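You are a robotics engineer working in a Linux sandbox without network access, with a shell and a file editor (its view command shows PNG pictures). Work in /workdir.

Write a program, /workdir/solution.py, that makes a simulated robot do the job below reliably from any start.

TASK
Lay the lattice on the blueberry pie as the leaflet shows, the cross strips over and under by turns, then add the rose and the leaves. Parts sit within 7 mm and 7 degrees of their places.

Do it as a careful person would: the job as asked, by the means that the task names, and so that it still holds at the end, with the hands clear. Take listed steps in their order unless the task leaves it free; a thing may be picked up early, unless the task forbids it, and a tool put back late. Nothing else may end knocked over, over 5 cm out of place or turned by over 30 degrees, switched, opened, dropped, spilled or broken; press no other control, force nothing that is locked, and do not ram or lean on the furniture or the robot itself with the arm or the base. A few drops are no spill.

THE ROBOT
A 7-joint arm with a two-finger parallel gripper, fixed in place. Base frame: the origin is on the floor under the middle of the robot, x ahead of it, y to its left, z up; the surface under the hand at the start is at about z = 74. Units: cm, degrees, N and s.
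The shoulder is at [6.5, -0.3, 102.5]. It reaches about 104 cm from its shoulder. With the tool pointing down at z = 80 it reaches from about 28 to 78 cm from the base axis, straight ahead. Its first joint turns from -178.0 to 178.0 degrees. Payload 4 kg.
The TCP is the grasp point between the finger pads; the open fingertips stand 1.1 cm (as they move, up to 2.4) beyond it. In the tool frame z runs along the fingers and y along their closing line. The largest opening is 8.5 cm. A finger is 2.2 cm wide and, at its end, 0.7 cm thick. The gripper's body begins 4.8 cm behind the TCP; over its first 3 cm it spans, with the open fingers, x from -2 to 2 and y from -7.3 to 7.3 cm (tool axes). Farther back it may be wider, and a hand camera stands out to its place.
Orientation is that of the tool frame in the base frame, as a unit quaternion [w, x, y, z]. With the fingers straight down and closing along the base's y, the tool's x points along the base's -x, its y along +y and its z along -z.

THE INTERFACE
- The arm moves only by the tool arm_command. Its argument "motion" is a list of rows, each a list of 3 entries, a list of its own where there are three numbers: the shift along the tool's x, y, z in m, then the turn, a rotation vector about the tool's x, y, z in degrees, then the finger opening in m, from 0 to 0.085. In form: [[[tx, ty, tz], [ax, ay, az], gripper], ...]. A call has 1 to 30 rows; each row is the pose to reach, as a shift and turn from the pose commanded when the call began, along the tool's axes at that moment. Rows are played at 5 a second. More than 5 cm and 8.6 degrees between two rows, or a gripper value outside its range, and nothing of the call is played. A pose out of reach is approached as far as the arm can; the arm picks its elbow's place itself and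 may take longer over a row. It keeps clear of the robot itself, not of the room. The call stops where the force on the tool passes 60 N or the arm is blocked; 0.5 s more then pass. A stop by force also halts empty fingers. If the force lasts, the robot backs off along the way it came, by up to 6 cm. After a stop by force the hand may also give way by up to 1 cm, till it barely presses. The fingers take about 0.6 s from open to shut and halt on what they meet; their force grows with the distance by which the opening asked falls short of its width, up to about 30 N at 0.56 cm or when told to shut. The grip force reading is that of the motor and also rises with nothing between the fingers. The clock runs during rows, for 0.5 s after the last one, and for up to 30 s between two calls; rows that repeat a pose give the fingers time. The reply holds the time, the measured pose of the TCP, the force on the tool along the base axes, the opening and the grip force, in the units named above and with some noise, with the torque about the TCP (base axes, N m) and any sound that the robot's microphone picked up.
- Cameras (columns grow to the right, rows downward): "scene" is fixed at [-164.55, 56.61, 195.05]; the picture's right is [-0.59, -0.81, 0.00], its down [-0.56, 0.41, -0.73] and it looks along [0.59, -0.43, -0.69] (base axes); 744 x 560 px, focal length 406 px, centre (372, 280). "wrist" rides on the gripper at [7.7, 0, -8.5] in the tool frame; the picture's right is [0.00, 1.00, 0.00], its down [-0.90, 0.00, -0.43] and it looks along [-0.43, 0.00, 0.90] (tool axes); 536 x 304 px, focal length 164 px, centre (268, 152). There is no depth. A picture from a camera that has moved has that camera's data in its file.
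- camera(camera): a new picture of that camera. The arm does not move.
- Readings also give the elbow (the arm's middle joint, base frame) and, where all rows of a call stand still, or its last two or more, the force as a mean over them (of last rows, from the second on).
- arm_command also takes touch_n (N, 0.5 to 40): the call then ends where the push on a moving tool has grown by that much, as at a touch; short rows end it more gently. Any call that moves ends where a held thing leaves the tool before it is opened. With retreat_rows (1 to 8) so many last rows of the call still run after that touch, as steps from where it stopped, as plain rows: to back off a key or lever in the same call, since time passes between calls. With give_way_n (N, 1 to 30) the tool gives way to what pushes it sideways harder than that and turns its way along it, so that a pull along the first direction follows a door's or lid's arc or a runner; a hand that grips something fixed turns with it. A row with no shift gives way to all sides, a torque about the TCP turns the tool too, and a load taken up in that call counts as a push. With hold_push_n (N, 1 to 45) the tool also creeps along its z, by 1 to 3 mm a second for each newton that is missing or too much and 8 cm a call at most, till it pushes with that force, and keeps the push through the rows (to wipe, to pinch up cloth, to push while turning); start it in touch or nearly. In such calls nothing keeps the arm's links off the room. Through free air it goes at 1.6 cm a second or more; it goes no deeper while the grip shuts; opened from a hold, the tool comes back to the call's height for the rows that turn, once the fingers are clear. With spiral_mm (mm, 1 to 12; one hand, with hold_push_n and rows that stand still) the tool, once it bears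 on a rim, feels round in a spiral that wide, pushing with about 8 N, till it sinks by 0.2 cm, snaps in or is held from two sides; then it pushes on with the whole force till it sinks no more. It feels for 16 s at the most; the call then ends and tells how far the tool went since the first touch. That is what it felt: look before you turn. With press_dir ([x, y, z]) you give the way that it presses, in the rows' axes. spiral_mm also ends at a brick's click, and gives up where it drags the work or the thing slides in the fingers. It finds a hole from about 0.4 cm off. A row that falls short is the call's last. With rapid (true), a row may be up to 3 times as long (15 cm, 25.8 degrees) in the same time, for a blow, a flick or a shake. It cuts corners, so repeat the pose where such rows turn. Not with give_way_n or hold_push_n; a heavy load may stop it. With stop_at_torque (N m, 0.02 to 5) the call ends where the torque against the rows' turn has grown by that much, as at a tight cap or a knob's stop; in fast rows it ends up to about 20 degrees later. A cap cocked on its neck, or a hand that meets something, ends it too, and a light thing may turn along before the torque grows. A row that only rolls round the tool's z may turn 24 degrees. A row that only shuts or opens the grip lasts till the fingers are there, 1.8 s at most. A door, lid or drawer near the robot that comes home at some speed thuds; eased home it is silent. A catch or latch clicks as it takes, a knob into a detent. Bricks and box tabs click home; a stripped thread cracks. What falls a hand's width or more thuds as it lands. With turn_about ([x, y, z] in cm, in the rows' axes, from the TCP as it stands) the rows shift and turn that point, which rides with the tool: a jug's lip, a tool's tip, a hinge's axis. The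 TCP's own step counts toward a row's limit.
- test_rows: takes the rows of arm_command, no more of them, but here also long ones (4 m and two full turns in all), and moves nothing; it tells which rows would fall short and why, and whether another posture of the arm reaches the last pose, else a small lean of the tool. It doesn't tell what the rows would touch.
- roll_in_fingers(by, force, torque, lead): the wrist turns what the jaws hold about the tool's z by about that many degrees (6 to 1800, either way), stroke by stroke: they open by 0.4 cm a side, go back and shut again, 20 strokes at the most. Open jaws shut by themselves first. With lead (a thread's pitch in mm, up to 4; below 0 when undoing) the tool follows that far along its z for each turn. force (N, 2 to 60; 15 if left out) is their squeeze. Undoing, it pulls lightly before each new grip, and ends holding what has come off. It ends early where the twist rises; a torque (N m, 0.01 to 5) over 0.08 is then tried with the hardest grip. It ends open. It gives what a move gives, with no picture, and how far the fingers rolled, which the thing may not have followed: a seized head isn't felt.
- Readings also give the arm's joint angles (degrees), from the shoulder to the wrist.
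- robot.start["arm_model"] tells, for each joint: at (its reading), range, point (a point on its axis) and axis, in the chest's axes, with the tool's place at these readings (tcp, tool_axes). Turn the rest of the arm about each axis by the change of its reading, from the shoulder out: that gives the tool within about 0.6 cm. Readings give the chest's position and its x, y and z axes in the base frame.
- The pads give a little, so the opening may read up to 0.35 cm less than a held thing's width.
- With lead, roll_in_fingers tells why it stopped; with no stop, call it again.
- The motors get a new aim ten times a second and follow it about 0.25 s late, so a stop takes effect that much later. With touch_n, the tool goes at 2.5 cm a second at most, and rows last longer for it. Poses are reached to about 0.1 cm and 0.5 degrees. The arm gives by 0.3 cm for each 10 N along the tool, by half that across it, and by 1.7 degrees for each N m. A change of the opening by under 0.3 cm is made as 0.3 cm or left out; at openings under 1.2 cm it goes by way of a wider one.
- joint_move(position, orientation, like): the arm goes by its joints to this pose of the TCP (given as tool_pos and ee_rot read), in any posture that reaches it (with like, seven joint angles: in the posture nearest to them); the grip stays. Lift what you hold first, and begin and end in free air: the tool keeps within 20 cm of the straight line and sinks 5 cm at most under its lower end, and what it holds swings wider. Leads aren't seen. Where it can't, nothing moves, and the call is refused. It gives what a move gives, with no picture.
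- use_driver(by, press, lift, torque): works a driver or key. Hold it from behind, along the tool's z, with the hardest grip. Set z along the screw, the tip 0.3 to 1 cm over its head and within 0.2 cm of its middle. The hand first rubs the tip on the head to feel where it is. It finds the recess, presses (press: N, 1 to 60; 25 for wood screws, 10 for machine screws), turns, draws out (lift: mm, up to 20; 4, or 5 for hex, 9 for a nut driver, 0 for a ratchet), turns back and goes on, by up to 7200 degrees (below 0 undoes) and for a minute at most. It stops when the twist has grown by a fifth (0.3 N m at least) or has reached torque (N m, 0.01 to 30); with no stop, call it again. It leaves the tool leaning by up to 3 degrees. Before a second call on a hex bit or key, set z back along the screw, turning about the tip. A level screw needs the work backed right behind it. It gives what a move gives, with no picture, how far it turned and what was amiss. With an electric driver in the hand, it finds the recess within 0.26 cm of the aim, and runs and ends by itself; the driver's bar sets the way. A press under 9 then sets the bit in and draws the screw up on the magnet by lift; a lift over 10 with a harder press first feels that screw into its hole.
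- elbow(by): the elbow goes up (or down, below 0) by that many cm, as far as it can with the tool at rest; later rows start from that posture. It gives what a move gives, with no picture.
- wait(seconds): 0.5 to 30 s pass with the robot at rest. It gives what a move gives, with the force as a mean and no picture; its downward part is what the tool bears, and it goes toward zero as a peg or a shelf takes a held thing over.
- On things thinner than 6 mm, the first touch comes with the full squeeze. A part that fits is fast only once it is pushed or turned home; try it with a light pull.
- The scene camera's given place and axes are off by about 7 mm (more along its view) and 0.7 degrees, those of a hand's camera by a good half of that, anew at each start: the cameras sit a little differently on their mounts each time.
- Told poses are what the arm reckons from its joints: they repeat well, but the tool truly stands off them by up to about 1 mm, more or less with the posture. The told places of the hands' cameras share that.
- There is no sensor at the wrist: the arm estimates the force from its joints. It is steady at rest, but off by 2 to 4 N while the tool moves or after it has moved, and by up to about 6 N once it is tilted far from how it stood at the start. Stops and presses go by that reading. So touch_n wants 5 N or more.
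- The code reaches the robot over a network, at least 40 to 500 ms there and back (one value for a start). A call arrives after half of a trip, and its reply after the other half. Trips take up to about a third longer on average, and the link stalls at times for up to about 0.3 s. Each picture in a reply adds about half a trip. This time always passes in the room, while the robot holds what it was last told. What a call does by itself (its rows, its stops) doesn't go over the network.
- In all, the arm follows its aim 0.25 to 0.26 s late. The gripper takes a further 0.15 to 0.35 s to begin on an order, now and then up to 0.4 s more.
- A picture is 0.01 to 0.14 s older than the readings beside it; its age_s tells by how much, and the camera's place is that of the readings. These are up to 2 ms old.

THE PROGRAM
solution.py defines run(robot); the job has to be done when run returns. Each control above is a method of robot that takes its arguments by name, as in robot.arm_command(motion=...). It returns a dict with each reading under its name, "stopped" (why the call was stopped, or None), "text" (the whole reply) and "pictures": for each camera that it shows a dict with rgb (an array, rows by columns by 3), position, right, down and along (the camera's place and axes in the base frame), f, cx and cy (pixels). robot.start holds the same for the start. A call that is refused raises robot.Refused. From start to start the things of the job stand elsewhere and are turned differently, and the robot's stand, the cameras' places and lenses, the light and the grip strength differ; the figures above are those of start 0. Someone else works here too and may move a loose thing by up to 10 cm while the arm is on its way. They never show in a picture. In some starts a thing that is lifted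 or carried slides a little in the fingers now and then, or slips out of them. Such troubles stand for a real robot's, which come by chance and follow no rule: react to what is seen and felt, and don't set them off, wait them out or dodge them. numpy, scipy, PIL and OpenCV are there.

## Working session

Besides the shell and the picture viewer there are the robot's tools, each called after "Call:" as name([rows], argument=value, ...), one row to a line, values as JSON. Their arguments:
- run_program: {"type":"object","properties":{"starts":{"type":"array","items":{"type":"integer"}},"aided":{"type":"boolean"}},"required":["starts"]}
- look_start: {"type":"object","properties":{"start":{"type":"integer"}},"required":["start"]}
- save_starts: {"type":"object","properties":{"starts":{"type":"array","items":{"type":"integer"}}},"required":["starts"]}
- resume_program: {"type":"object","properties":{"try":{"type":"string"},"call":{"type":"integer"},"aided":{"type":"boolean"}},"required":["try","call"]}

Start 0 reads:
time_s: 0.0
tool_pos: [28.97, 35.72, 109.21]
ee_rot: [0.0, -0.001, 1.0, 0.0]
ft_force: [0.0, 0.0, 0.0]
wrist_torque: [0.0, 0.0, 0.0]
gripper_width: 8.53
grasp_force: 0.0
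joint angles: [59.7, 15.3, 3.5, 80.0, -0.9, 84.7, 123.9]
elbow: [12.09, 9.32, 143.11]
chest position: [0.0, -0.03, 102.48]
chest axes: [[1.0, 0.0004, 0.0], [-0.0004, 1.0, 0.0], [0.0, 0.0, 1.0]]
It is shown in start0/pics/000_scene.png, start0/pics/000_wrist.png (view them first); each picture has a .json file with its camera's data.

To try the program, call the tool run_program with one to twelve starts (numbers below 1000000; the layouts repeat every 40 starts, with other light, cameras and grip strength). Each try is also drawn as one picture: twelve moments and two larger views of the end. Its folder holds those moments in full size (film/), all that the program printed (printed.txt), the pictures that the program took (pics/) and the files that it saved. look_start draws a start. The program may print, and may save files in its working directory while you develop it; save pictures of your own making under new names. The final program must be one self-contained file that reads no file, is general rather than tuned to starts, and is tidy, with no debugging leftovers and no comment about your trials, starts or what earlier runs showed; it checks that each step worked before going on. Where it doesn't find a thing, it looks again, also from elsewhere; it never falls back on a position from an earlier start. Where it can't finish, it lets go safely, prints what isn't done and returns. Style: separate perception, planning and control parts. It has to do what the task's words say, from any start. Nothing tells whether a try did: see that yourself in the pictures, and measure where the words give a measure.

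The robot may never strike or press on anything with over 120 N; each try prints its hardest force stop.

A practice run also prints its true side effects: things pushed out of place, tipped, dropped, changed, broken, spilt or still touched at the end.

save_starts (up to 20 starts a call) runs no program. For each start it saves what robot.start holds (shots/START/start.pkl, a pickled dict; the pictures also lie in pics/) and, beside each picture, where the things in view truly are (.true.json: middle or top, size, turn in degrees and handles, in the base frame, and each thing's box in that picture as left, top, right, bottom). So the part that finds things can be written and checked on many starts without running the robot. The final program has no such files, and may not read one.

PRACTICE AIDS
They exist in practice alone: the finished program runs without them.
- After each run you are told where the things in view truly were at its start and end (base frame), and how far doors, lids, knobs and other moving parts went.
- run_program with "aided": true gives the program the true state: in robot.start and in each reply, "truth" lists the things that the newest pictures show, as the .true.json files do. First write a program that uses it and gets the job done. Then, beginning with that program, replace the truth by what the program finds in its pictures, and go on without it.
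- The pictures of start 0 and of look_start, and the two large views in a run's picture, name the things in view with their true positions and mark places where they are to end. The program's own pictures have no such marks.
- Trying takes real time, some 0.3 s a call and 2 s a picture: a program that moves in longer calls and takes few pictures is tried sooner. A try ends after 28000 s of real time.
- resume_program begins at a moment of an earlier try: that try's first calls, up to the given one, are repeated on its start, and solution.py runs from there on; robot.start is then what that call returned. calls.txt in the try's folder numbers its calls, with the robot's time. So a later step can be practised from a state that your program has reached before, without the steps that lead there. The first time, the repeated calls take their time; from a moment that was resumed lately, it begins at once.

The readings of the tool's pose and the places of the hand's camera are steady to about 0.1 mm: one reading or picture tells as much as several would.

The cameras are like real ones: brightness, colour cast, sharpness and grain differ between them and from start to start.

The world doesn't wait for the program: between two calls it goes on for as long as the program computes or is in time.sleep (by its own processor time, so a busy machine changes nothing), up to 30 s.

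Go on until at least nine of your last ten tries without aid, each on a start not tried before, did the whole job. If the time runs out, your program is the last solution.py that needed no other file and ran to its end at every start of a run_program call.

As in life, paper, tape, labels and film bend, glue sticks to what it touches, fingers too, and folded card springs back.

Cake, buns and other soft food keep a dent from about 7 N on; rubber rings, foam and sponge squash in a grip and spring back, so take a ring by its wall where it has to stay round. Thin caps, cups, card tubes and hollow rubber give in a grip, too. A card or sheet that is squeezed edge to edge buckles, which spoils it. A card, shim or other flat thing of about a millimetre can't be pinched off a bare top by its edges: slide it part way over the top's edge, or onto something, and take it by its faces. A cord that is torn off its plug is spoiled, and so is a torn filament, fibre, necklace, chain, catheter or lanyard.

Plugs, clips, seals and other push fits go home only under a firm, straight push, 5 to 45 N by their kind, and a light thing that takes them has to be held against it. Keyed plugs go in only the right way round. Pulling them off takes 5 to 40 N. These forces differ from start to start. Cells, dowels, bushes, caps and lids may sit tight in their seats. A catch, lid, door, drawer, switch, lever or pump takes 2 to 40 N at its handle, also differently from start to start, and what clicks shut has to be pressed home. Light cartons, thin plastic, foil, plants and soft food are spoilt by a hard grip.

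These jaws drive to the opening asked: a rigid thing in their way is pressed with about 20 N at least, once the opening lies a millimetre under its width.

```bash
cd /workdir; ls -laR . | head -50; cat start0/pics/*.json
```

```text
.:
total 16
drwxr-xr-x  4 agent agent 4096 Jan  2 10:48 .
drwxr-xr-x 22 root  root  4096 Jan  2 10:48 ..
drwxr-xr-x  2 agent agent 4096 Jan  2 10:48 pics
drwxr-xr-x  3 agent agent 4096 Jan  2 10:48 start0

./pics:
total 8
drwxr-xr-x 2 agent agent 4096 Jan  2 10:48 .
drwxr-xr-x 4 agent agent 4096 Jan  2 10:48 ..

./start0:
total 12
drwxr-xr-x 3 agent agent 4096 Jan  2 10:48 .
drwxr-xr-x 4 agent agent 4096 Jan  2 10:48 ..
drwxr-xr-x 2 agent agent 4096 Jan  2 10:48 pics

./start0/pics:
total 948
drwxr-xr-x 2 agent agent   4096 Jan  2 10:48 .
drwxr-xr-x 3 agent agent   4096 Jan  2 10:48 ..
-rw-r--r-- 1 agent agent    199 Jan  1  1970 000_scene.json
-rw-r--r-- 1 agent agent 701201 Jan  1  1970 000_scene.png
-rw-r--r-- 1 agent agent    193 Jan  1  1970 000_wrist.json
-rw-r--r-- 1 agent agent 249092 Jan  1  1970 000_wrist.png
{"position": [-164.55, 56.61, 195.05], "right": [-0.5882, -0.8087, 0.0], "down": [-0.5569, 0.4051, -0.7251], "along": [0.5864, -0.4265, -0.6886], "f": 406.0, "cx": 372.0, "cy": 280.0, "age_s": 0.016}{"position": [21.18, 35.76, 117.51], "right": [-0.0013, 1.0, -0.0013], "down": [0.9024, 0.0017, 0.431], "along": [0.431, -0.0006, -0.9024], "f": 163.6, "cx": 268.0, "cy": 152.0, "age_s": 0.024}
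```

View /workdir/start0/pics/000_scene.png

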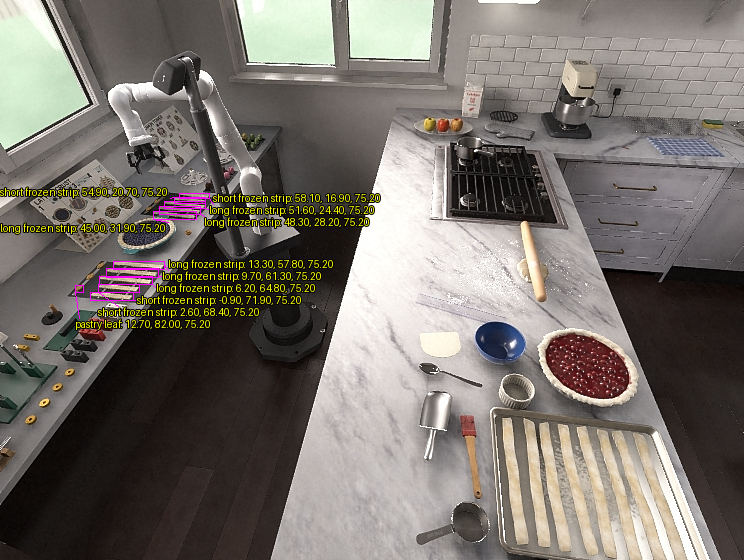

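View /workdir/start0/pics/000_wrist.png

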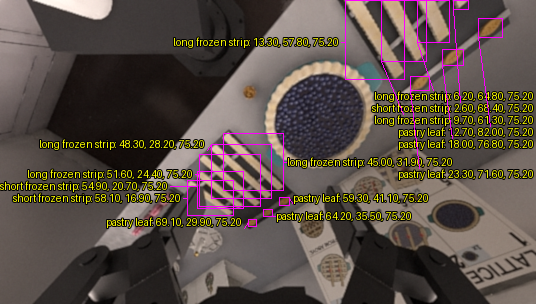

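Call:
save_starts(starts=[0,1,2,3,4,5,6,7,8,9,10,11,12,13,14,15,16,17,18,19])

```text
shots/0: start.pkl, pics/000_scene.true.json, pics/000_wrist.true.json
shots/1: start.pkl, pics/000_scene.true.json, pics/000_wrist.true.json
shots/2: start.pkl, pics/000_scene.true.json, pics/000_wrist.true.json
shots/3: start.pkl, pics/000_scene.true.json, pics/000_wrist.true.json
shots/4: start.pkl, pics/000_scene.true.json, pics/000_wrist.true.json
shots/5: start.pkl, pics/000_scene.true.json, pics/000_wrist.true.json
shots/6: start.pkl, pics/000_scene.true.json, pics/000_wrist.true.json
shots/7: start.pkl, pics/000_scene.true.json, pics/000_wrist.true.json
shots/8: start.pkl, pics/000_scene.true.json, pics/000_wrist.true.json
shots/9: start.pkl, pics/000_scene.true.json, pics/000_wrist.true.json
shots/10: start.pkl, pics/000_scene.true.json, pics/000_wrist.true.json
shots/11: start.pkl, pics/000_scene.true.json, pics/000_wrist.true.json
shots/12: start.pkl, pics/000_scene.true.json, pics/000_wrist.true.json
shots/13: start.pkl, pics/000_scene.true.json, pics/000_wrist.true.json
shots/14: start.pkl, pics/000_scene.true.json, pics/000_wrist.true.json
shots/15: start.pkl, pics/000_scene.true.json, pics/000_wrist.true.json
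shots/16: start.pkl, pics/000_scene.true.json, pics/000_wrist.true.json
shots/17: start.pkl, pics/000_scene.true.json, pics/000_wrist.true.json
shots/18: start.pkl, pics/000_scene.true.json, pics/000_wrist.true.json
shots/19: start.pkl, pics/000_scene.true.json, pics/000_wrist.true.json
```

```bash
cd /workdir; ls -R shots | head -30; nproc; free -g; python3 -V; python3 -c "import cv2,scipy,numpy;print(cv2.__version__,scipy.__version__,numpy.__version__)"; pip list 2>/dev/null
```

```text
shots:
0
1
10
11
12
13
14
15
16
17
18
19
2
3
4
5
6
7
8
9

shots/0:
pics
start.pkl

shots/0/pics:
000_scene.json
000_scene.png
000_scene.true.json
2
               total        used        free      shared  buff/cache   available
Mem:               3           0           3           0           0           3
Swap:              0           0           0
Python 3.13.15
4.12.0 1.16.1 2.3.5
```

```bash
cd /workdir; cat shots/0/pics/000_scene.true.json; echo; cat shots/0/pics/000_wrist.true.json; python3 -c "
import pickle
s=pickle.load(open('shots/0/start.pkl','rb'))
for k,v in s.items():
    if k!='pictures': print(k,v)
    else:
        for c,p in v.items(): print(c,{a:(b if a!='rgb' else b.shape) for a,b in p.items()})
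"
```

```text
{"time_s": 0.0, "things": [{"name": "short frozen strip", "centre": [58.1, 16.9, 75.2], "size": [17.5, 2.2, 0.5], "yaw": 41.0, "tilt": 0, "foot_top_z": [75.0, 75.5], "box": [179, 193, 209, 198]}, {"name": "long frozen strip", "centre": [51.6, 24.4, 75.2], "size": [23.5, 2.2, 0.5], "yaw": 41.0, "tilt": 0, "foot_top_z": [75.0, 75.5], "box": [164, 201, 205, 208]}, {"name": "short frozen strip", "centre": [54.9, 20.7, 75.2], "size": [17.5, 2.2, 0.5], "yaw": 41.0, "tilt": 0, "foot_top_z": [75.0, 75.5], "box": [174, 197, 205, 203]}, {"name": "short frozen strip", "centre": [-0.9, 71.9, 75.2], "size": [17.5, 2.2, 0.5], "yaw": 45.0, "tilt": 0, "foot_top_z": [75.0, 75.5], "box": [90, 292, 133, 300]}, {"name": "long frozen strip", "centre": [48.3, 28.2, 75.2], "size": [23.5, 2.2, 0.5], "yaw": 41.0, "tilt": 0, "foot_top_z": [75.0, 75.5], "box": [159, 206, 200, 214]}, {"name": "long frozen strip", "centre": [45.0, 31.9, 75.2], "size": [23.5, 2.2, 0.5], "yaw": 41.0, "tilt": 0, "foot_top_z": [75.0, 75.5], "box": [153, 211, 196, 219]}, {"name": "long frozen strip", "centre": [6.2, 64.8, 75.2], "size": [23.5, 2.2, 0.5], "yaw": 45.0, "tilt": 0, "foot_top_z": [75.0, 75.5], "box": [99, 276, 152, 284]}, {"name": "short frozen strip", "centre": [2.6, 68.4, 75.2], "size": [17.5, 2.2, 0.5], "yaw": 45.0, "tilt": 0, "foot_top_z": [75.0, 75.5], "box": [98, 284, 139, 292]}, {"name": "long frozen strip", "centre": [9.7, 61.3, 75.2], "size": [23.5, 2.2, 0.5], "yaw": 45.0, "tilt": 0, "foot_top_z": [75.0, 75.5], "box": [106, 268, 158, 277]}, {"name": "long frozen strip", "centre": [13.3, 57.8, 75.2], "size": [23.5, 2.2, 0.5], "yaw": 45.0, "tilt": 0, "foot_top_z": [75.0, 75.5], "box": [113, 261, 164, 269]}, {"name": "pastry leaf", "centre": [12.7, 82.0, 75.2], "size": [4.2, 2.4, 0.5], "yaw":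 -45.0, "tilt": 0, "foot_top_z": [75.0, 75.5], "box": [75, 285, 83, 292]}, {"name": "pastry leaf", "centre": [18.0, 76.8, 75.2], "size": [4.2, 2.4, 0.5], "yaw": -45.0, "tilt": 0, "foot_top_z": [75.0, 75.5]}, {"name": "pastry leaf", "centre": [23.3, 71.6, 75.2], "size": [4.2, 2.4, 0.5], "yaw": -45.0, "tilt": 0, "foot_top_z": [75.0, 75.5]}, {"name": "pastry leaf", "centre": [59.3, 41.1, 75.2], "size": [4.2, 2.4, 0.5], "yaw": -49.0, "tilt": 0, "foot_top_z": [75.0, 75.5]}, {"name": "pastry leaf", "centre": [64.2, 35.5, 75.2], "size": [4.2, 2.4, 0.5], "yaw": -49.0, "tilt": 0, "foot_top_z": [75.0, 75.5]}, {"name": "pastry leaf", "centre": [69.1, 29.9, 75.2], "size": [4.2, 2.4, 0.5], "yaw": -49.0, "tilt": 0, "foot_top_z": [75.0, 75.5]}]}
{"time_s": 0.0, "things": [{"name": "short frozen strip", "centre": [58.1, 16.9, 75.2], "size": [17.5, 2.2, 0.5], "yaw": 41.0, "tilt": 0, "foot_top_z": [75.0, 75.5], "box": [187, 180, 233, 215]}, {"name": "long frozen strip", "centre": [51.6, 24.4, 75.2], "size": [23.5, 2.2, 0.5], "yaw": 41.0, "tilt": 0, "foot_top_z": [75.0, 75.5], "box": [199, 154, 260, 206]}, {"name": "short frozen strip", "centre": [54.9, 20.7, 75.2], "size": [17.5, 2.2, 0.5], "yaw": 41.0, "tilt": 0, "foot_top_z": [75.0, 75.5], "box": [197, 171, 243, 208]}, {"name": "short frozen strip", "centre": [-0.9, 71.9, 75.2], "size": [17.5, 2.2, 0.5], "yaw": 45.0, "tilt": 0, "foot_top_z": [75.0, 75.5]}, {"name": "long frozen strip", "centre": [48.3, 28.2, 75.2], "size": [23.5, 2.2, 0.5], "yaw": 41.0, "tilt": 0, "foot_top_z": [75.0, 75.5], "box": [211, 144, 271, 198]}, {"name": "long frozen strip", "centre": [45.0, 31.9, 75.2], "size": [23.5, 2.2, 0.5], "yaw": 41.0, "tilt": 0, "foot_top_z": [75.0, 75.5], "box": [223, 133, 283, 190]}, {"name": "long frozen strip", "centre": [6.2, 64.8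, 75.2], "size": [23.5, 2.2, 0.5], "yaw": 45.0, "tilt": 0, "foot_top_z": [75.0, 75.5], "box": [417, 0, 449, 42]}, {"name": "short frozen strip", "centre": [2.6, 68.4, 75.2], "size": [17.5, 2.2, 0.5], "yaw": 45.0, "tilt": 0, "foot_top_z": [75.0, 75.5], "box": [453, 0, 468, 9]}, {"name": "long frozen strip", "centre": [9.7, 61.3, 75.2], "size": [23.5, 2.2, 0.5], "yaw": 45.0, "tilt": 0, "foot_top_z": [75.0, 75.5], "box": [381, 0, 426, 61]}, {"name": "long frozen strip", "centre": [13.3, 57.8, 75.2], "size": [23.5, 2.2, 0.5], "yaw": 45.0, "tilt": 0, "foot_top_z": [75.0, 75.5], "box": [345, 0, 404, 79]}, {"name": "pastry leaf", "centre": [12.7, 82.0, 75.2], "size": [4.2, 2.4, 0.5], "yaw": -45.0, "tilt": 0, "foot_top_z": [75.0, 75.5], "box": [478, 18, 502, 37]}, {"name": "pastry leaf", "centre": [18.0, 76.8, 75.2], "size": [4.2, 2.4, 0.5], "yaw": -45.0, "tilt": 0, "foot_top_z": [75.0, 75.5], "box": [442, 49, 463, 65]}, {"name": "pastry leaf", "centre": [23.3, 71.6, 75.2], "size": [4.2, 2.4, 0.5], "yaw": -45.0, "tilt": 0, "foot_top_z": [75.0, 75.5], "box": [410, 76, 429, 90]}, {"name": "pastry leaf", "centre": [59.3, 41.1, 75.2], "size": [4.2, 2.4, 0.5], "yaw": -49.0, "tilt": 0, "foot_top_z": [75.0, 75.5], "box": [279, 197, 289, 205]}, {"name": "pastry leaf", "centre": [64.2, 35.5, 75.2], "size": [4.2, 2.4, 0.5], "yaw": -49.0, "tilt": 0, "foot_top_z": [75.0, 75.5], "box": [263, 209, 272, 216]}, {"name": "pastry leaf", "centre": [69.1, 29.9, 75.2], "size": [4.2, 2.4, 0.5], "yaw": -49.0, "tilt": 0, "foot_top_z": [75.0, 75.5], "box": [248, 219, 256, 226]}]}stopped None
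text time_s: 0.0
tool_pos: [28.97, 35.72, 109.21]
ee_rot: [0.0, -0.001, 1.0, 0.0]
ft_force: [0.0, 0.0, 0.0]
wrist_torque: [0.0, 0.0, 0.0]
gripper_width: 8.53
grasp_force: 0.0
joint angles: [59.7, 15.3, 3.5, 80.0, -0.9, 84.7, 123.9]
elbow: [12.09, 9.32, 143.11]
chest position: [0.0, -0.03, 102.48]
chest axes: [[1.0, 0.0004, 0.0], [-0.0004, 1.0, 0.0], [0.0, 0.0, 1.0]]
time_s 0.0
tool_pos [28.97, 35.72, 109.21]
ee_rot [0.0, -0.001, 1.0, 0.0]
ft_force [0.0, 0.0, 0.0]
wrist_torque [0.0, 0.0, 0.0]
gripper_width 8.53
grasp_force 0.0
joint angles [59.7, 15.3, 3.5, 80.0, -0.9, 84.7, 123.9]
elbow [12.09, 9.32, 143.11]
chest position [0.0, -0.03, 102.48]
chest axes [[1.0, 0.0004, 0.0], [-0.0004, 1.0, 0.0], [0.0, 0.0, 1.0]]
scene {'position': array([-164.55,   56.61,  195.05]), 'right': array([-0.5882, -0.8087,  0.    ]), 'down': array([-0.5569,  0.4051, -0.7251]), 'along': array([ 0.5864, -0.4265, -0.6886]), 'f': 406.0, 'cx': 372.0, 'cy': 280.0, 'age_s': 0.016, 'rgb': (560, 744, 3)}
wrist {'position': array([ 21.18,  35.76, 117.51]), 'right': array([-0.0013,  1.    , -0.0013]), 'down': array([0.9024, 0.0017, 0.431 ]), 'along': array([ 4.310e-01, -6.000e-04, -9.024e-01]), 'f': 163.6, 'cx': 268.0, 'cy': 152.0, 'age_s': 0.024, 'rgb': (304, 536, 3)}
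arm_model {'at': [59.67, 15.3, 3.53, 79.97, -0.89, 84.74, 123.88], 'range': [[-175.0, 175.0], [-126.0, 126.0], [-175.0, 175.0], [2.0, 145.0], [-175.0, 175.0], [-117.0, 117.0], [-175.0, 175.0]], 'point': [[6.0, 0.0, -12.84], [6.46, -0.27, 0.0], [9.82, 4.2, 20.29], [12.09, 9.34, 40.57], [23.11, 26.94, 38.66], [28.97, 35.71, 37.69], [28.97, 35.72, 20.95]], 'axis': [[0.0, 0.0, 1.0], [-0.8631, 0.505, 0.0], [-0.1333, -0.2277, -0.9646], [-0.8315, 0.5553, -0.0162], [-0.5543, -0.8273, 0.0913], [-0.8308, 0.5565, -0.0007], [-0.0008, 0.0002, 1.0]], 'slides': [False, False, False, False, False, False, False], 'tcp': [28.98, 35.72, 6.74], 'tool_axes': [[-1.0, -0.001, -0.0008], [-0.001, 1.0, -0.0002], [0.0008, -0.0002, -1.0]]}
```

```bash
cd /workdir; mkdir -p v; python3 -c "
import cv2,numpy as np
for g in range(2):
  ims=[cv2.imread(f'shots/{i}/pics/000_wrist.png') for i in range(g*9,g*9+9)]
  print([i.shape for i in ims])
  cv2.imwrite(f'v/w{g}.png',np.vstack([np.hstack(ims[r*3:r*3+3]) for r in range(3)]))
im=cv2.imread('shots/0/pics/000_scene.png')
cv2.imwrite('v/s0.png',cv2.resize(im[40:360,0:300],None,fx=4,fy=4,interpolation=cv2.INTER_CUBIC))
im=cv2.imread('shots/0/pics/000_wrist.png')
cv2.imwrite('v/w00.png',cv2.resize(im,None,fx=3,fy=3,interpolation=cv2.INTER_CUBIC))
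"
```

```text
[(304, 536, 3), (304, 536, 3), (304, 536, 3), (304, 536, 3), (304, 536, 3), (304, 536, 3), (304, 536, 3), (304, 536, 3), (304, 536, 3)]
[(304, 536, 3), (304, 536, 3), (304, 536, 3), (304, 536, 3), (304, 536, 3), (304, 536, 3), (304, 536, 3), (304, 536, 3), (304, 536, 3)]
```

View /workdir/v/w0.png

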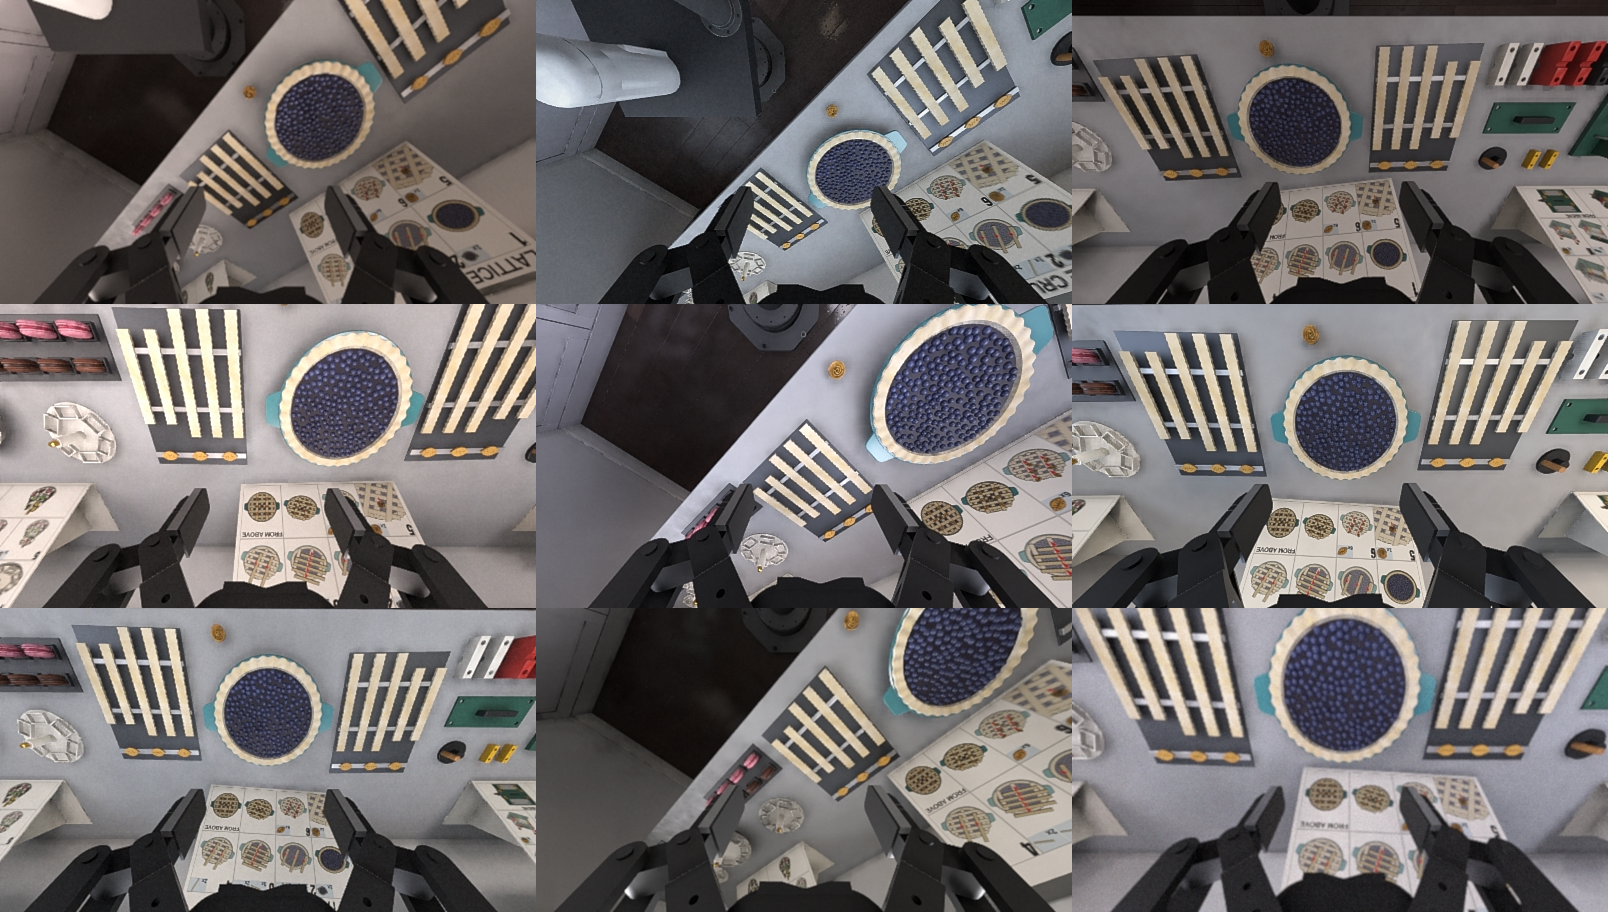

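View /workdir/v/s0.png

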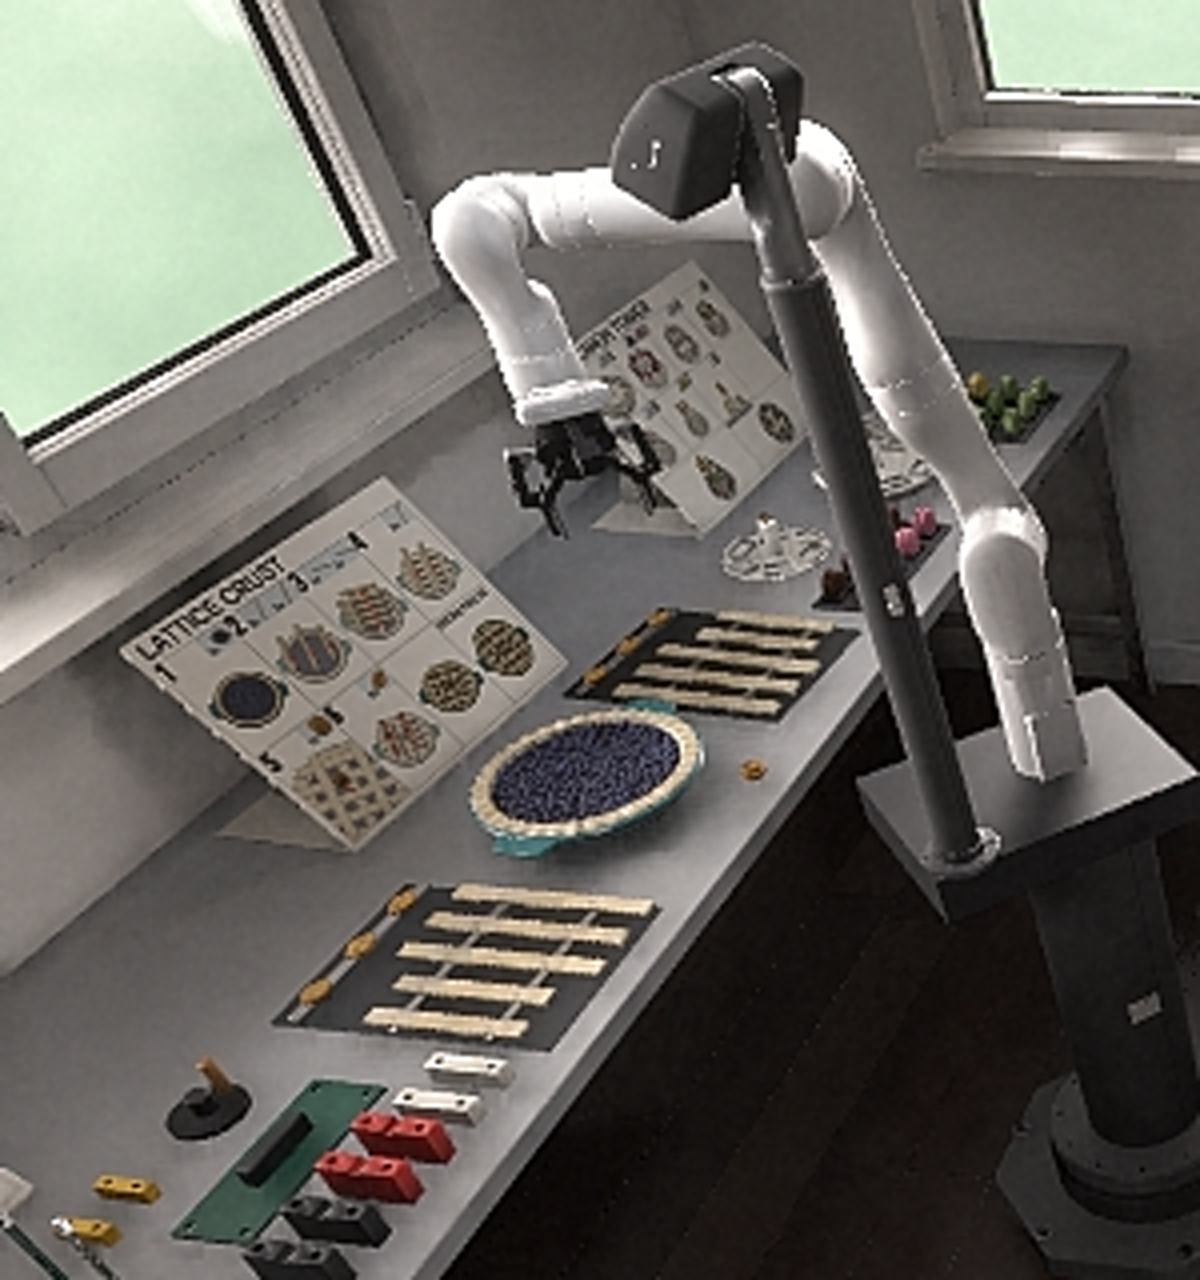

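View /workdir/v/w00.png

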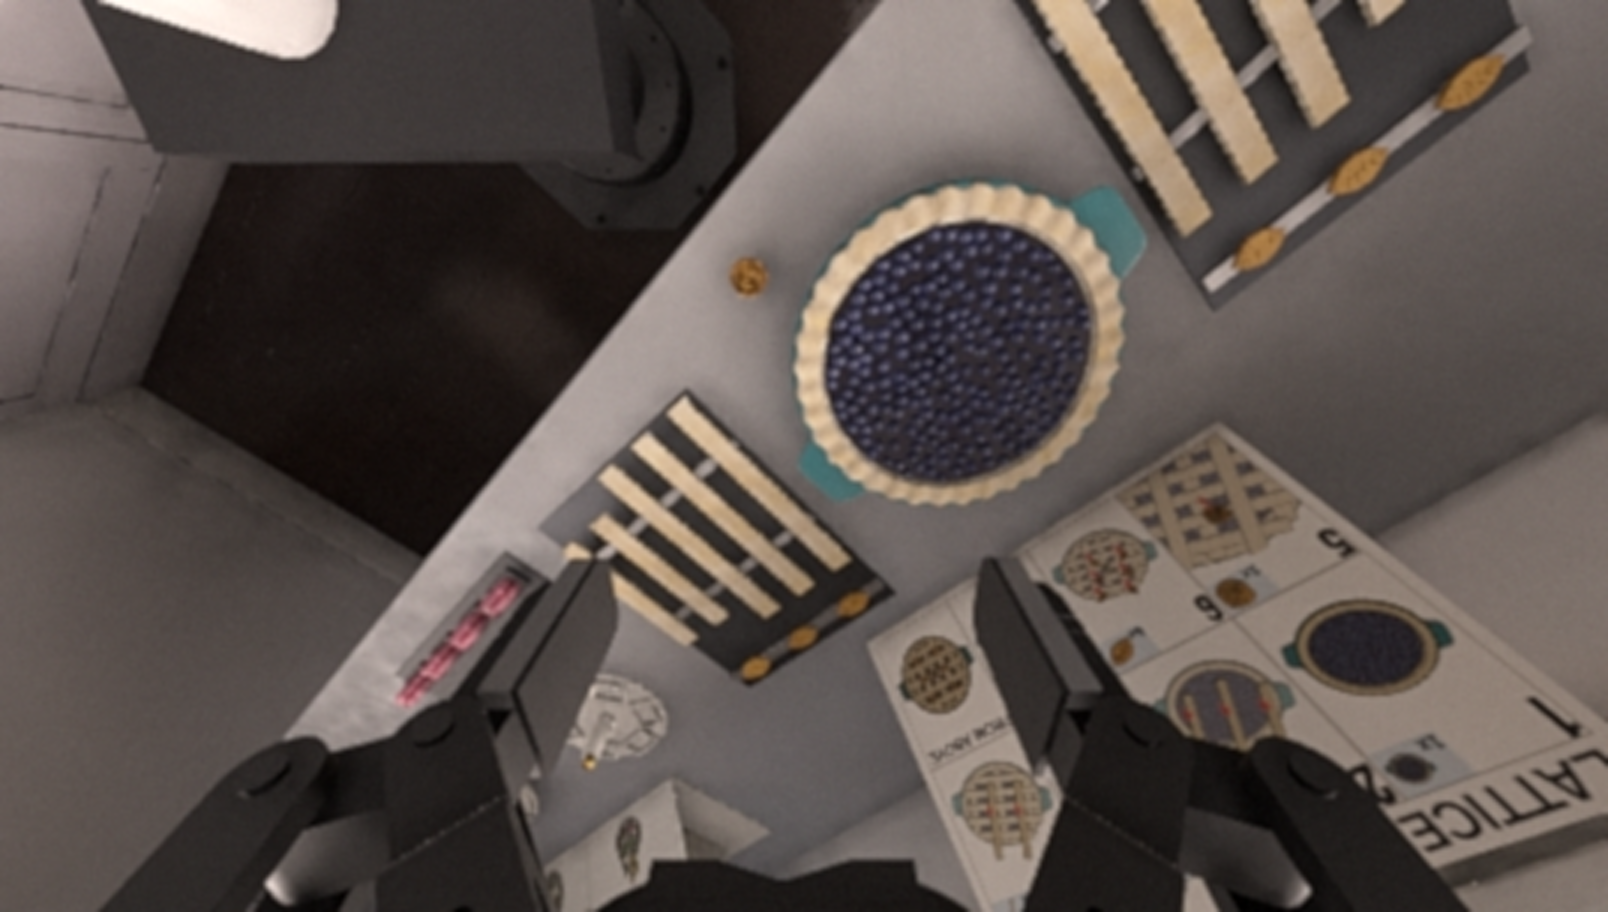

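```bash
cd /workdir; python3 -c "
import json,pickle
for i in range(20):
    s=pickle.load(open(f'shots/{i}/start.pkl','rb'))
    print(i,s['tool_pos'],s['ee_rot'],s['joint angles'],s['chest position'],s['pictures']['wrist']['f'],s['pictures']['scene']['position'])
    t=json.load(open(f'shots/{i}/pics/000_wrist.true.json'))['things']
    if i<6 or len(t)!=16:
      for a in t: print('    ',a['name'],a['centre'],a['size'],a['yaw'])
"
```

```text
0 [28.97, 35.72, 109.21] [0.0, -0.001, 1.0, 0.0] [59.7, 15.3, 3.5, 80.0, -0.9, 84.7, 123.9] [0.0, -0.03, 102.48] 163.6 [-164.55   56.61  195.05]
     short frozen strip [58.1, 16.9, 75.2] [17.5, 2.2, 0.5] 41.0
     long frozen strip [51.6, 24.4, 75.2] [23.5, 2.2, 0.5] 41.0
     short frozen strip [54.9, 20.7, 75.2] [17.5, 2.2, 0.5] 41.0
     short frozen strip [-0.9, 71.9, 75.2] [17.5, 2.2, 0.5] 45.0
     long frozen strip [48.3, 28.2, 75.2] [23.5, 2.2, 0.5] 41.0
     long frozen strip [45.0, 31.9, 75.2] [23.5, 2.2, 0.5] 41.0
     long frozen strip [6.2, 64.8, 75.2] [23.5, 2.2, 0.5] 45.0
     short frozen strip [2.6, 68.4, 75.2] [17.5, 2.2, 0.5] 45.0
     long frozen strip [9.7, 61.3, 75.2] [23.5, 2.2, 0.5] 45.0
     long frozen strip [13.3, 57.8, 75.2] [23.5, 2.2, 0.5] 45.0
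     pastry leaf [12.7, 82.0, 75.2] [4.2, 2.4, 0.5] -45.0
     pastry leaf [18.0, 76.8, 75.2] [4.2, 2.4, 0.5] -45.0
     pastry leaf [23.3, 71.6, 75.2] [4.2, 2.4, 0.5] -45.0
     pastry leaf [59.3, 41.1, 75.2] [4.2, 2.4, 0.5] -49.0
     pastry leaf [64.2, 35.5, 75.2] [4.2, 2.4, 0.5] -49.0
     pastry leaf [69.1, 29.9, 75.2] [4.2, 2.4, 0.5] -49.0
1 [14.19, 34.83, 109.05] [0.0, 0.0, 1.0, 0.0] [76.5, 6.4, 0.0, 91.5, 0.0, 82.2, 103.5] [-0.01, -0.02, 102.48] 163.6 [-165.4    57.96  191.28]
     short frozen strip [55.6, 13.8, 75.2] [17.5, 2.2, 0.5] 44.0
     long frozen strip [48.7, 21.0, 75.2] [23.5, 2.2, 0.5] 44.0
     short frozen strip [52.1, 17.4, 75.2] [17.5, 2.2, 0.5] 44.0
     short frozen strip [-1.1, 72.8, 75.2] [17.5, 2.2, 0.5] 47.0
     long frozen strip [45.2, 24.6, 75.2] [23.5, 2.2, 0.5] 44.0
     long frozen strip [41.8, 28.2, 75.2] [23.5, 2.2, 0.5] 44.0
     long frozen strip [6.2, 65.9, 75.2] [23.5, 2.2, 0.5] 47.0
     short frozen strip [2.5, 69.4, 75.2] [17.5, 2.2, 0.5] 47.0
     long frozen strip [9.8, 62.5, 75.2] [23.5, 2.2, 0.5] 47.0
     long frozen strip [13.5, 59.1, 75.2] [23.5, 2.2, 0.5] 47.0
     pastry leaf [12.3, 83.2, 75.2] [4.2, 2.4, 0.5] -43.0
     pastry leaf [17.7, 78.2, 75.2] [4.2, 2.4, 0.5] -43.0
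     pastry leaf [23.1, 73.1, 75.2] [4.2, 2.4, 0.5] -43.0
     pastry leaf [55.7, 37.9, 75.2] [4.2, 2.4, 0.5] -46.0
     pastry leaf [60.8, 32.6, 75.2] [4.2, 2.4, 0.5] -46.0
     pastry leaf [65.9, 27.2, 75.2] [4.2, 2.4, 0.5] -46.0
2 [42.81, 16.73, 107.39] [0.0, 0.0, 1.0, 0.0] [0.4, 15.6, -31.8, 85.6, 8.3, 81.2, 147.4] [0.01, -0.01, 102.49] 163.6 [  -2.27 -108.89  189.59]
     short frozen strip [44.4, -35.1, 75.2] [17.5, 2.2, 0.5] 3.0
     long frozen strip [43.9, -25.1, 75.2] [23.5, 2.2, 0.5] 3.0
     short frozen strip [44.2, -30.1, 75.2] [17.5, 2.2, 0.5] 3.0
     short frozen strip [41.4, 46.6, 75.2] [17.5, 2.2, 0.5] 1.0
     long frozen strip [43.7, -20.1, 75.2] [23.5, 2.2, 0.5] 3.0
     long frozen strip [43.5, -15.1, 75.2] [23.5, 2.2, 0.5] 3.0
     long frozen strip [41.6, 36.6, 75.2] [23.5, 2.2, 0.5] 1.0
     short frozen strip [41.5, 41.6, 75.2] [17.5, 2.2, 0.5] 1.0
     long frozen strip [41.7, 31.6, 75.2] [23.5, 2.2, 0.5] 1.0
     long frozen strip [41.8, 26.6, 75.2] [23.5, 2.2, 0.5] 1.0
     pastry leaf [58.3, 44.3, 75.2] [4.2, 2.4, 0.5] -89.0
     pastry leaf [58.4, 37.0, 75.2] [4.2, 2.4, 0.5] -89.0
     pastry leaf [58.6, 29.6, 75.2] [4.2, 2.4, 0.5] -89.0
     pastry leaf [60.4, -16.9, 75.2] [4.2, 2.4, 0.5] -87.0
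     pastry leaf [60.7, -24.3, 75.2] [4.2, 2.4, 0.5] -87.0
     pastry leaf [61.1, -31.7, 75.2] [4.2, 2.4, 0.5] -87.0
3 [48.36, -3.84, 103.94] [0.0, 0.001, 1.0, 0.0] [125.0, -44.1, 87.1, 89.5, 44.2, 92.4, 143.2] [0.02, -0.01, 102.48] 163.6 [   2.38 -129.83  124.5 ]
     short frozen strip [41.2, -30.6, 75.2] [17.5, 2.2, 0.5] -1.0
     long frozen strip [41.4, -20.6, 75.2] [23.5, 2.2, 0.5] -1.0
     short frozen strip [41.3, -25.6, 75.2] [17.5, 2.2, 0.5] -1.0
     short frozen strip [40.0, 52.8, 75.2] [17.5, 2.2, 0.5] 1.0
     long frozen strip [41.4, -15.6, 75.2] [23.5, 2.2, 0.5] -1.0
     long frozen strip [41.5, -10.6, 75.2] [23.5, 2.2, 0.5] -1.0
     long frozen strip [40.2, 42.8, 75.2] [23.5, 2.2, 0.5] 1.0
     short frozen strip [40.1, 47.8, 75.2] [17.5, 2.2, 0.5] 1.0
     long frozen strip [40.4, 37.8, 75.2] [23.5, 2.2, 0.5] 1.0
     long frozen strip [40.5, 32.8, 75.2] [23.5, 2.2, 0.5] 1.0
     pastry leaf [56.8, 50.7, 75.2] [4.2, 2.4, 0.5] -89.0
     pastry leaf [57.0, 43.3, 75.2] [4.2, 2.4, 0.5] -89.0
     pastry leaf [57.2, 35.9, 75.2] [4.2, 2.4, 0.5] -89.0
     pastry leaf [58.3, -13.4, 75.2] [4.2, 2.4, 0.5] -91.0
     pastry leaf [58.2, -20.8, 75.2] [4.2, 2.4, 0.5] -91.0
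     pastry leaf [58.0, -28.2, 75.2] [4.2, 2.4, 0.5] -91.0
4 [42.89, 16.55, 100.61] [0.0, 0.0, 1.0, 0.0] [-6.7, 20.3, -41.9, 95.0, 14.3, 70.1, 141.7] [0.02, -0.0, 102.46] 163.6 [-117.29   47.82  229.63]
     short frozen strip [67.3, 9.6, 75.2] [17.5, 2.2, 0.5] 45.0
     long frozen strip [60.2, 16.7, 75.2] [23.5, 2.2, 0.5] 45.0
     short frozen strip [63.7, 13.2, 75.2] [17.5, 2.2, 0.5] 45.0
     short frozen strip [6.5, 67.3, 75.2] [17.5, 2.2, 0.5] 45.0
     long frozen strip [56.7, 20.2, 75.2] [23.5, 2.2, 0.5] 45.0
     long frozen strip [53.1, 23.8, 75.2] [23.5, 2.2, 0.5] 45.0
     long frozen strip [13.5, 60.2, 75.2] [23.5, 2.2, 0.5] 45.0
     short frozen strip [10.0, 63.8, 75.2] [17.5, 2.2, 0.5] 45.0
     long frozen strip [17.0, 56.7, 75.2] [23.5, 2.2, 0.5] 45.0
     long frozen strip [20.6, 53.1, 75.2] [23.5, 2.2, 0.5] 45.0
     pastry leaf [20.2, 77.3, 75.2] [4.2, 2.4, 0.5] -45.0
     pastry leaf [25.4, 72.1, 75.2] [4.2, 2.4, 0.5] -45.0
     pastry leaf [30.6, 66.8, 75.2] [4.2, 2.4, 0.5] -45.0
     pastry leaf [66.9, 33.8, 75.2] [4.2, 2.4, 0.5] -45.0
     pastry leaf [72.1, 28.6, 75.2] [4.2, 2.4, 0.5] -45.0
     pastry leaf [77.3, 23.3, 75.2] [4.2, 2.4, 0.5] -45.0
5 [48.68, 10.19, 104.63] [0.0, -0.002, 1.0, 0.0] [-18.7, 25.4, -49.3, 83.1, 19.2, 80.2, 149.2] [0.0, 0.0, 102.48] 163.6 [ -4.1  157.79 199.33]
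     short frozen strip [45.6, -30.9, 75.2] [17.5, 2.2, 0.5] -2.0
     long frozen strip [45.9, -20.9, 75.2] [23.5, 2.2, 0.5] -2.0
     short frozen strip [45.8, -25.9, 75.2] [17.5, 2.2, 0.5] -2.0
     short frozen strip [44.9, 52.7, 75.2] [17.5, 2.2, 0.5] -1.0
     long frozen strip [46.1, -15.9, 75.2] [23.5, 2.2, 0.5] -2.0
     long frozen strip [46.2, -10.9, 75.2] [23.5, 2.2, 0.5] -2.0
     long frozen strip [44.8, 42.7, 75.2] [23.5, 2.2, 0.5] -1.0
     short frozen strip [44.8, 47.7, 75.2] [17.5, 2.2, 0.5] -1.0
     long frozen strip [44.7, 37.7, 75.2] [23.5, 2.2, 0.5] -1.0
     long frozen strip [44.7, 32.7, 75.2] [23.5, 2.2, 0.5] -1.0
     pastry leaf [61.6, 50.0, 75.2] [4.2, 2.4, 0.5] -91.0
     pastry leaf [61.6, 42.6, 75.2] [4.2, 2.4, 0.5] -91.0
     pastry leaf [61.5, 35.2, 75.2] [4.2, 2.4, 0.5] -91.0
     pastry leaf [62.9, -13.9, 75.2] [4.2, 2.4, 0.5] -92.0
     pastry leaf [62.7, -21.3, 75.2] [4.2, 2.4, 0.5] -92.0
     pastry leaf [62.5, -28.7, 75.2] [4.2, 2.4, 0.5] -92.0
6 [46.01, 1.14, 110.46] [0.0, 0.001, 1.0, 0.0] [-46.7, 34.3, -87.7, 80.7, 34.6, 96.3, 143.9] [0.0, 0.01, 102.46] 163.6 [ -8.33 138.06 210.24]
7 [44.69, 10.61, 108.65] [0.001, 0.001, 1.0, 0.0] [-29.6, 24.5, -68.2, 83.6, 22.8, 86.9, 142.0] [0.01, -0.01, 102.47] 163.6 [-121.9    56.12  225.66]
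8 [51.9, 15.88, 100.4] [0.0, -0.001, 1.0, 0.0] [-4.5, 31.3, -39.4, 79.5, 19.9, 76.2, 144.6] [-0.01, -0.01, 102.47] 163.6 [-36.87 153.88 209.57]
9 [36.09, 28.47, 110.54] [0.0, 0.001, 1.0, 0.001] [42.8, 13.8, -0.5, 79.6, 0.1, 86.6, 136.6] [0.01, 0.0, 102.48] 163.6 [-66.38 153.51 209.33]
10 [53.17, -11.31, 101.22] [0.0, 0.0, 1.0, 0.0] [12.6, 29.1, 42.8, 80.8, -19.7, 77.8, -149.2] [-0.01, 0.02, 102.48] 163.6 [-92.85 148.6  189.03]
11 [48.21, 25.12, 100.82] [0.0, 0.001, 1.0, 0.0] [15.0, 29.0, -25.7, 78.2, 12.5, 75.6, 139.0] [-0.01, 0.01, 102.49] 163.6 [-63.67 129.97 226.01]
12 [42.61, 17.25, 110.02] [0.0, -0.001, 1.0, -0.001] [3.5, 14.7, -28.9, 81.4, 7.2, 85.7, 147.9] [-0.02, -0.01, 102.47] 163.6 [-97.99 111.55 191.66]
13 [40.26, 16.21, 104.64] [0.0, 0.0, 1.0, 0.0] [-10.2, 15.1, -45.3, 93.8, 11.0, 75.7, 143.2] [-0.01, 0.02, 102.48] 163.6 [-72.32 125.69 227.2 ]
14 [22.98, 35.06, 104.38] [0.0, 0.0, 1.0, 0.0] [62.3, 11.9, -2.1, 93.4, 0.5, 74.7, 115.6] [0.0, -0.0, 102.48] 163.6 [104.01 -90.24 120.83]
15 [46.87, 20.43, 105.96] [0.0, -0.001, 1.0, 0.0] [4.6, 23.9, -33.9, 78.0, 13.2, 82.0, 142.0] [-0.01, 0.01, 102.49] 163.6 [-156.43   59.43  201.14]
16 [38.89, 24.5, 110.83] [0.001, 0.0, 1.0, 0.001] [36.5, 13.1, 0.0, 80.0, -0.1, 86.8, 143.5] [-0.0, 0.01, 102.46] 163.6 [106.34 -95.71 211.03]
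17 [-0.92, 45.88, 100.75] [0.0, 0.0, 1.0, 0.0] [95.7, 23.1, -4.0, 84.6, 1.6, 72.3, 80.1] [-0.0, 0.01, 102.47] 163.6 [  42.58 -129.27  174.48]
18 [41.81, 12.22, 109.82] [0.001, 0.0, 1.0, 0.001] [-25.2, 16.4, -58.5, 85.7, 14.0, 85.6, 146.7] [-0.01, 0.0, 102.48] 163.6 [-137.76   72.29  203.27]
19 [31.04, 35.16, 104.71] [0.0, 0.0, 1.0, 0.0] [54.5, 17.3, 0.2, 85.5, 0.0, 77.2, 125.6] [0.01, 0.02, 102.49] 163.6 [ -19.86 -112.75  189.02]
```

Call:
look_start(start=5)

```text
time_s: 0.0
tool_pos: [48.68, 10.19, 104.63]
ee_rot: [0.0, -0.002, 1.0, 0.0]
ft_force: [0.0, 0.0, 0.0]
wrist_torque: [0.0, 0.0, 0.0]
gripper_width: 8.52
grasp_force: 0.0
joint angles: [-18.7, 25.4, -49.3, 83.1, 19.2, 80.2, 149.2]
elbow: [22.4, -6.4, 140.7]
chest position: [0.0, 0.0, 102.48]
chest axes: [[1.0, -0.0002, 0.0], [0.0002, 1.0, 0.0], [0.0, 0.0, 1.0]]
pictures: runs/002_start5/pics/000_scene.png, runs/002_start5/pics/000_wrist.png
```

View /workdir/runs/002_start5/pics/000_wrist.png

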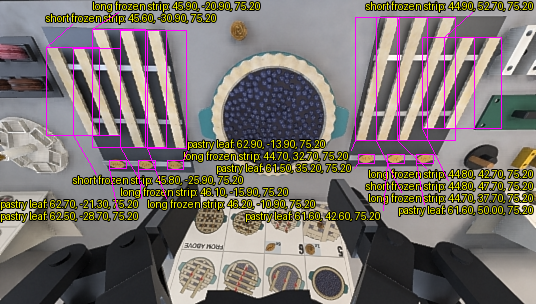

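```bash
cd /workdir; python3 -c "
import cv2,numpy as np
ims=[cv2.imread(f'shots/{i}/pics/000_scene.png') for i in (3,5,14,8)]
cv2.imwrite(f'v/s.png',np.vstack([np.hstack(ims[r*2:r*2+2]) for r in range(2)]))
"
```

```text
(no output)
```

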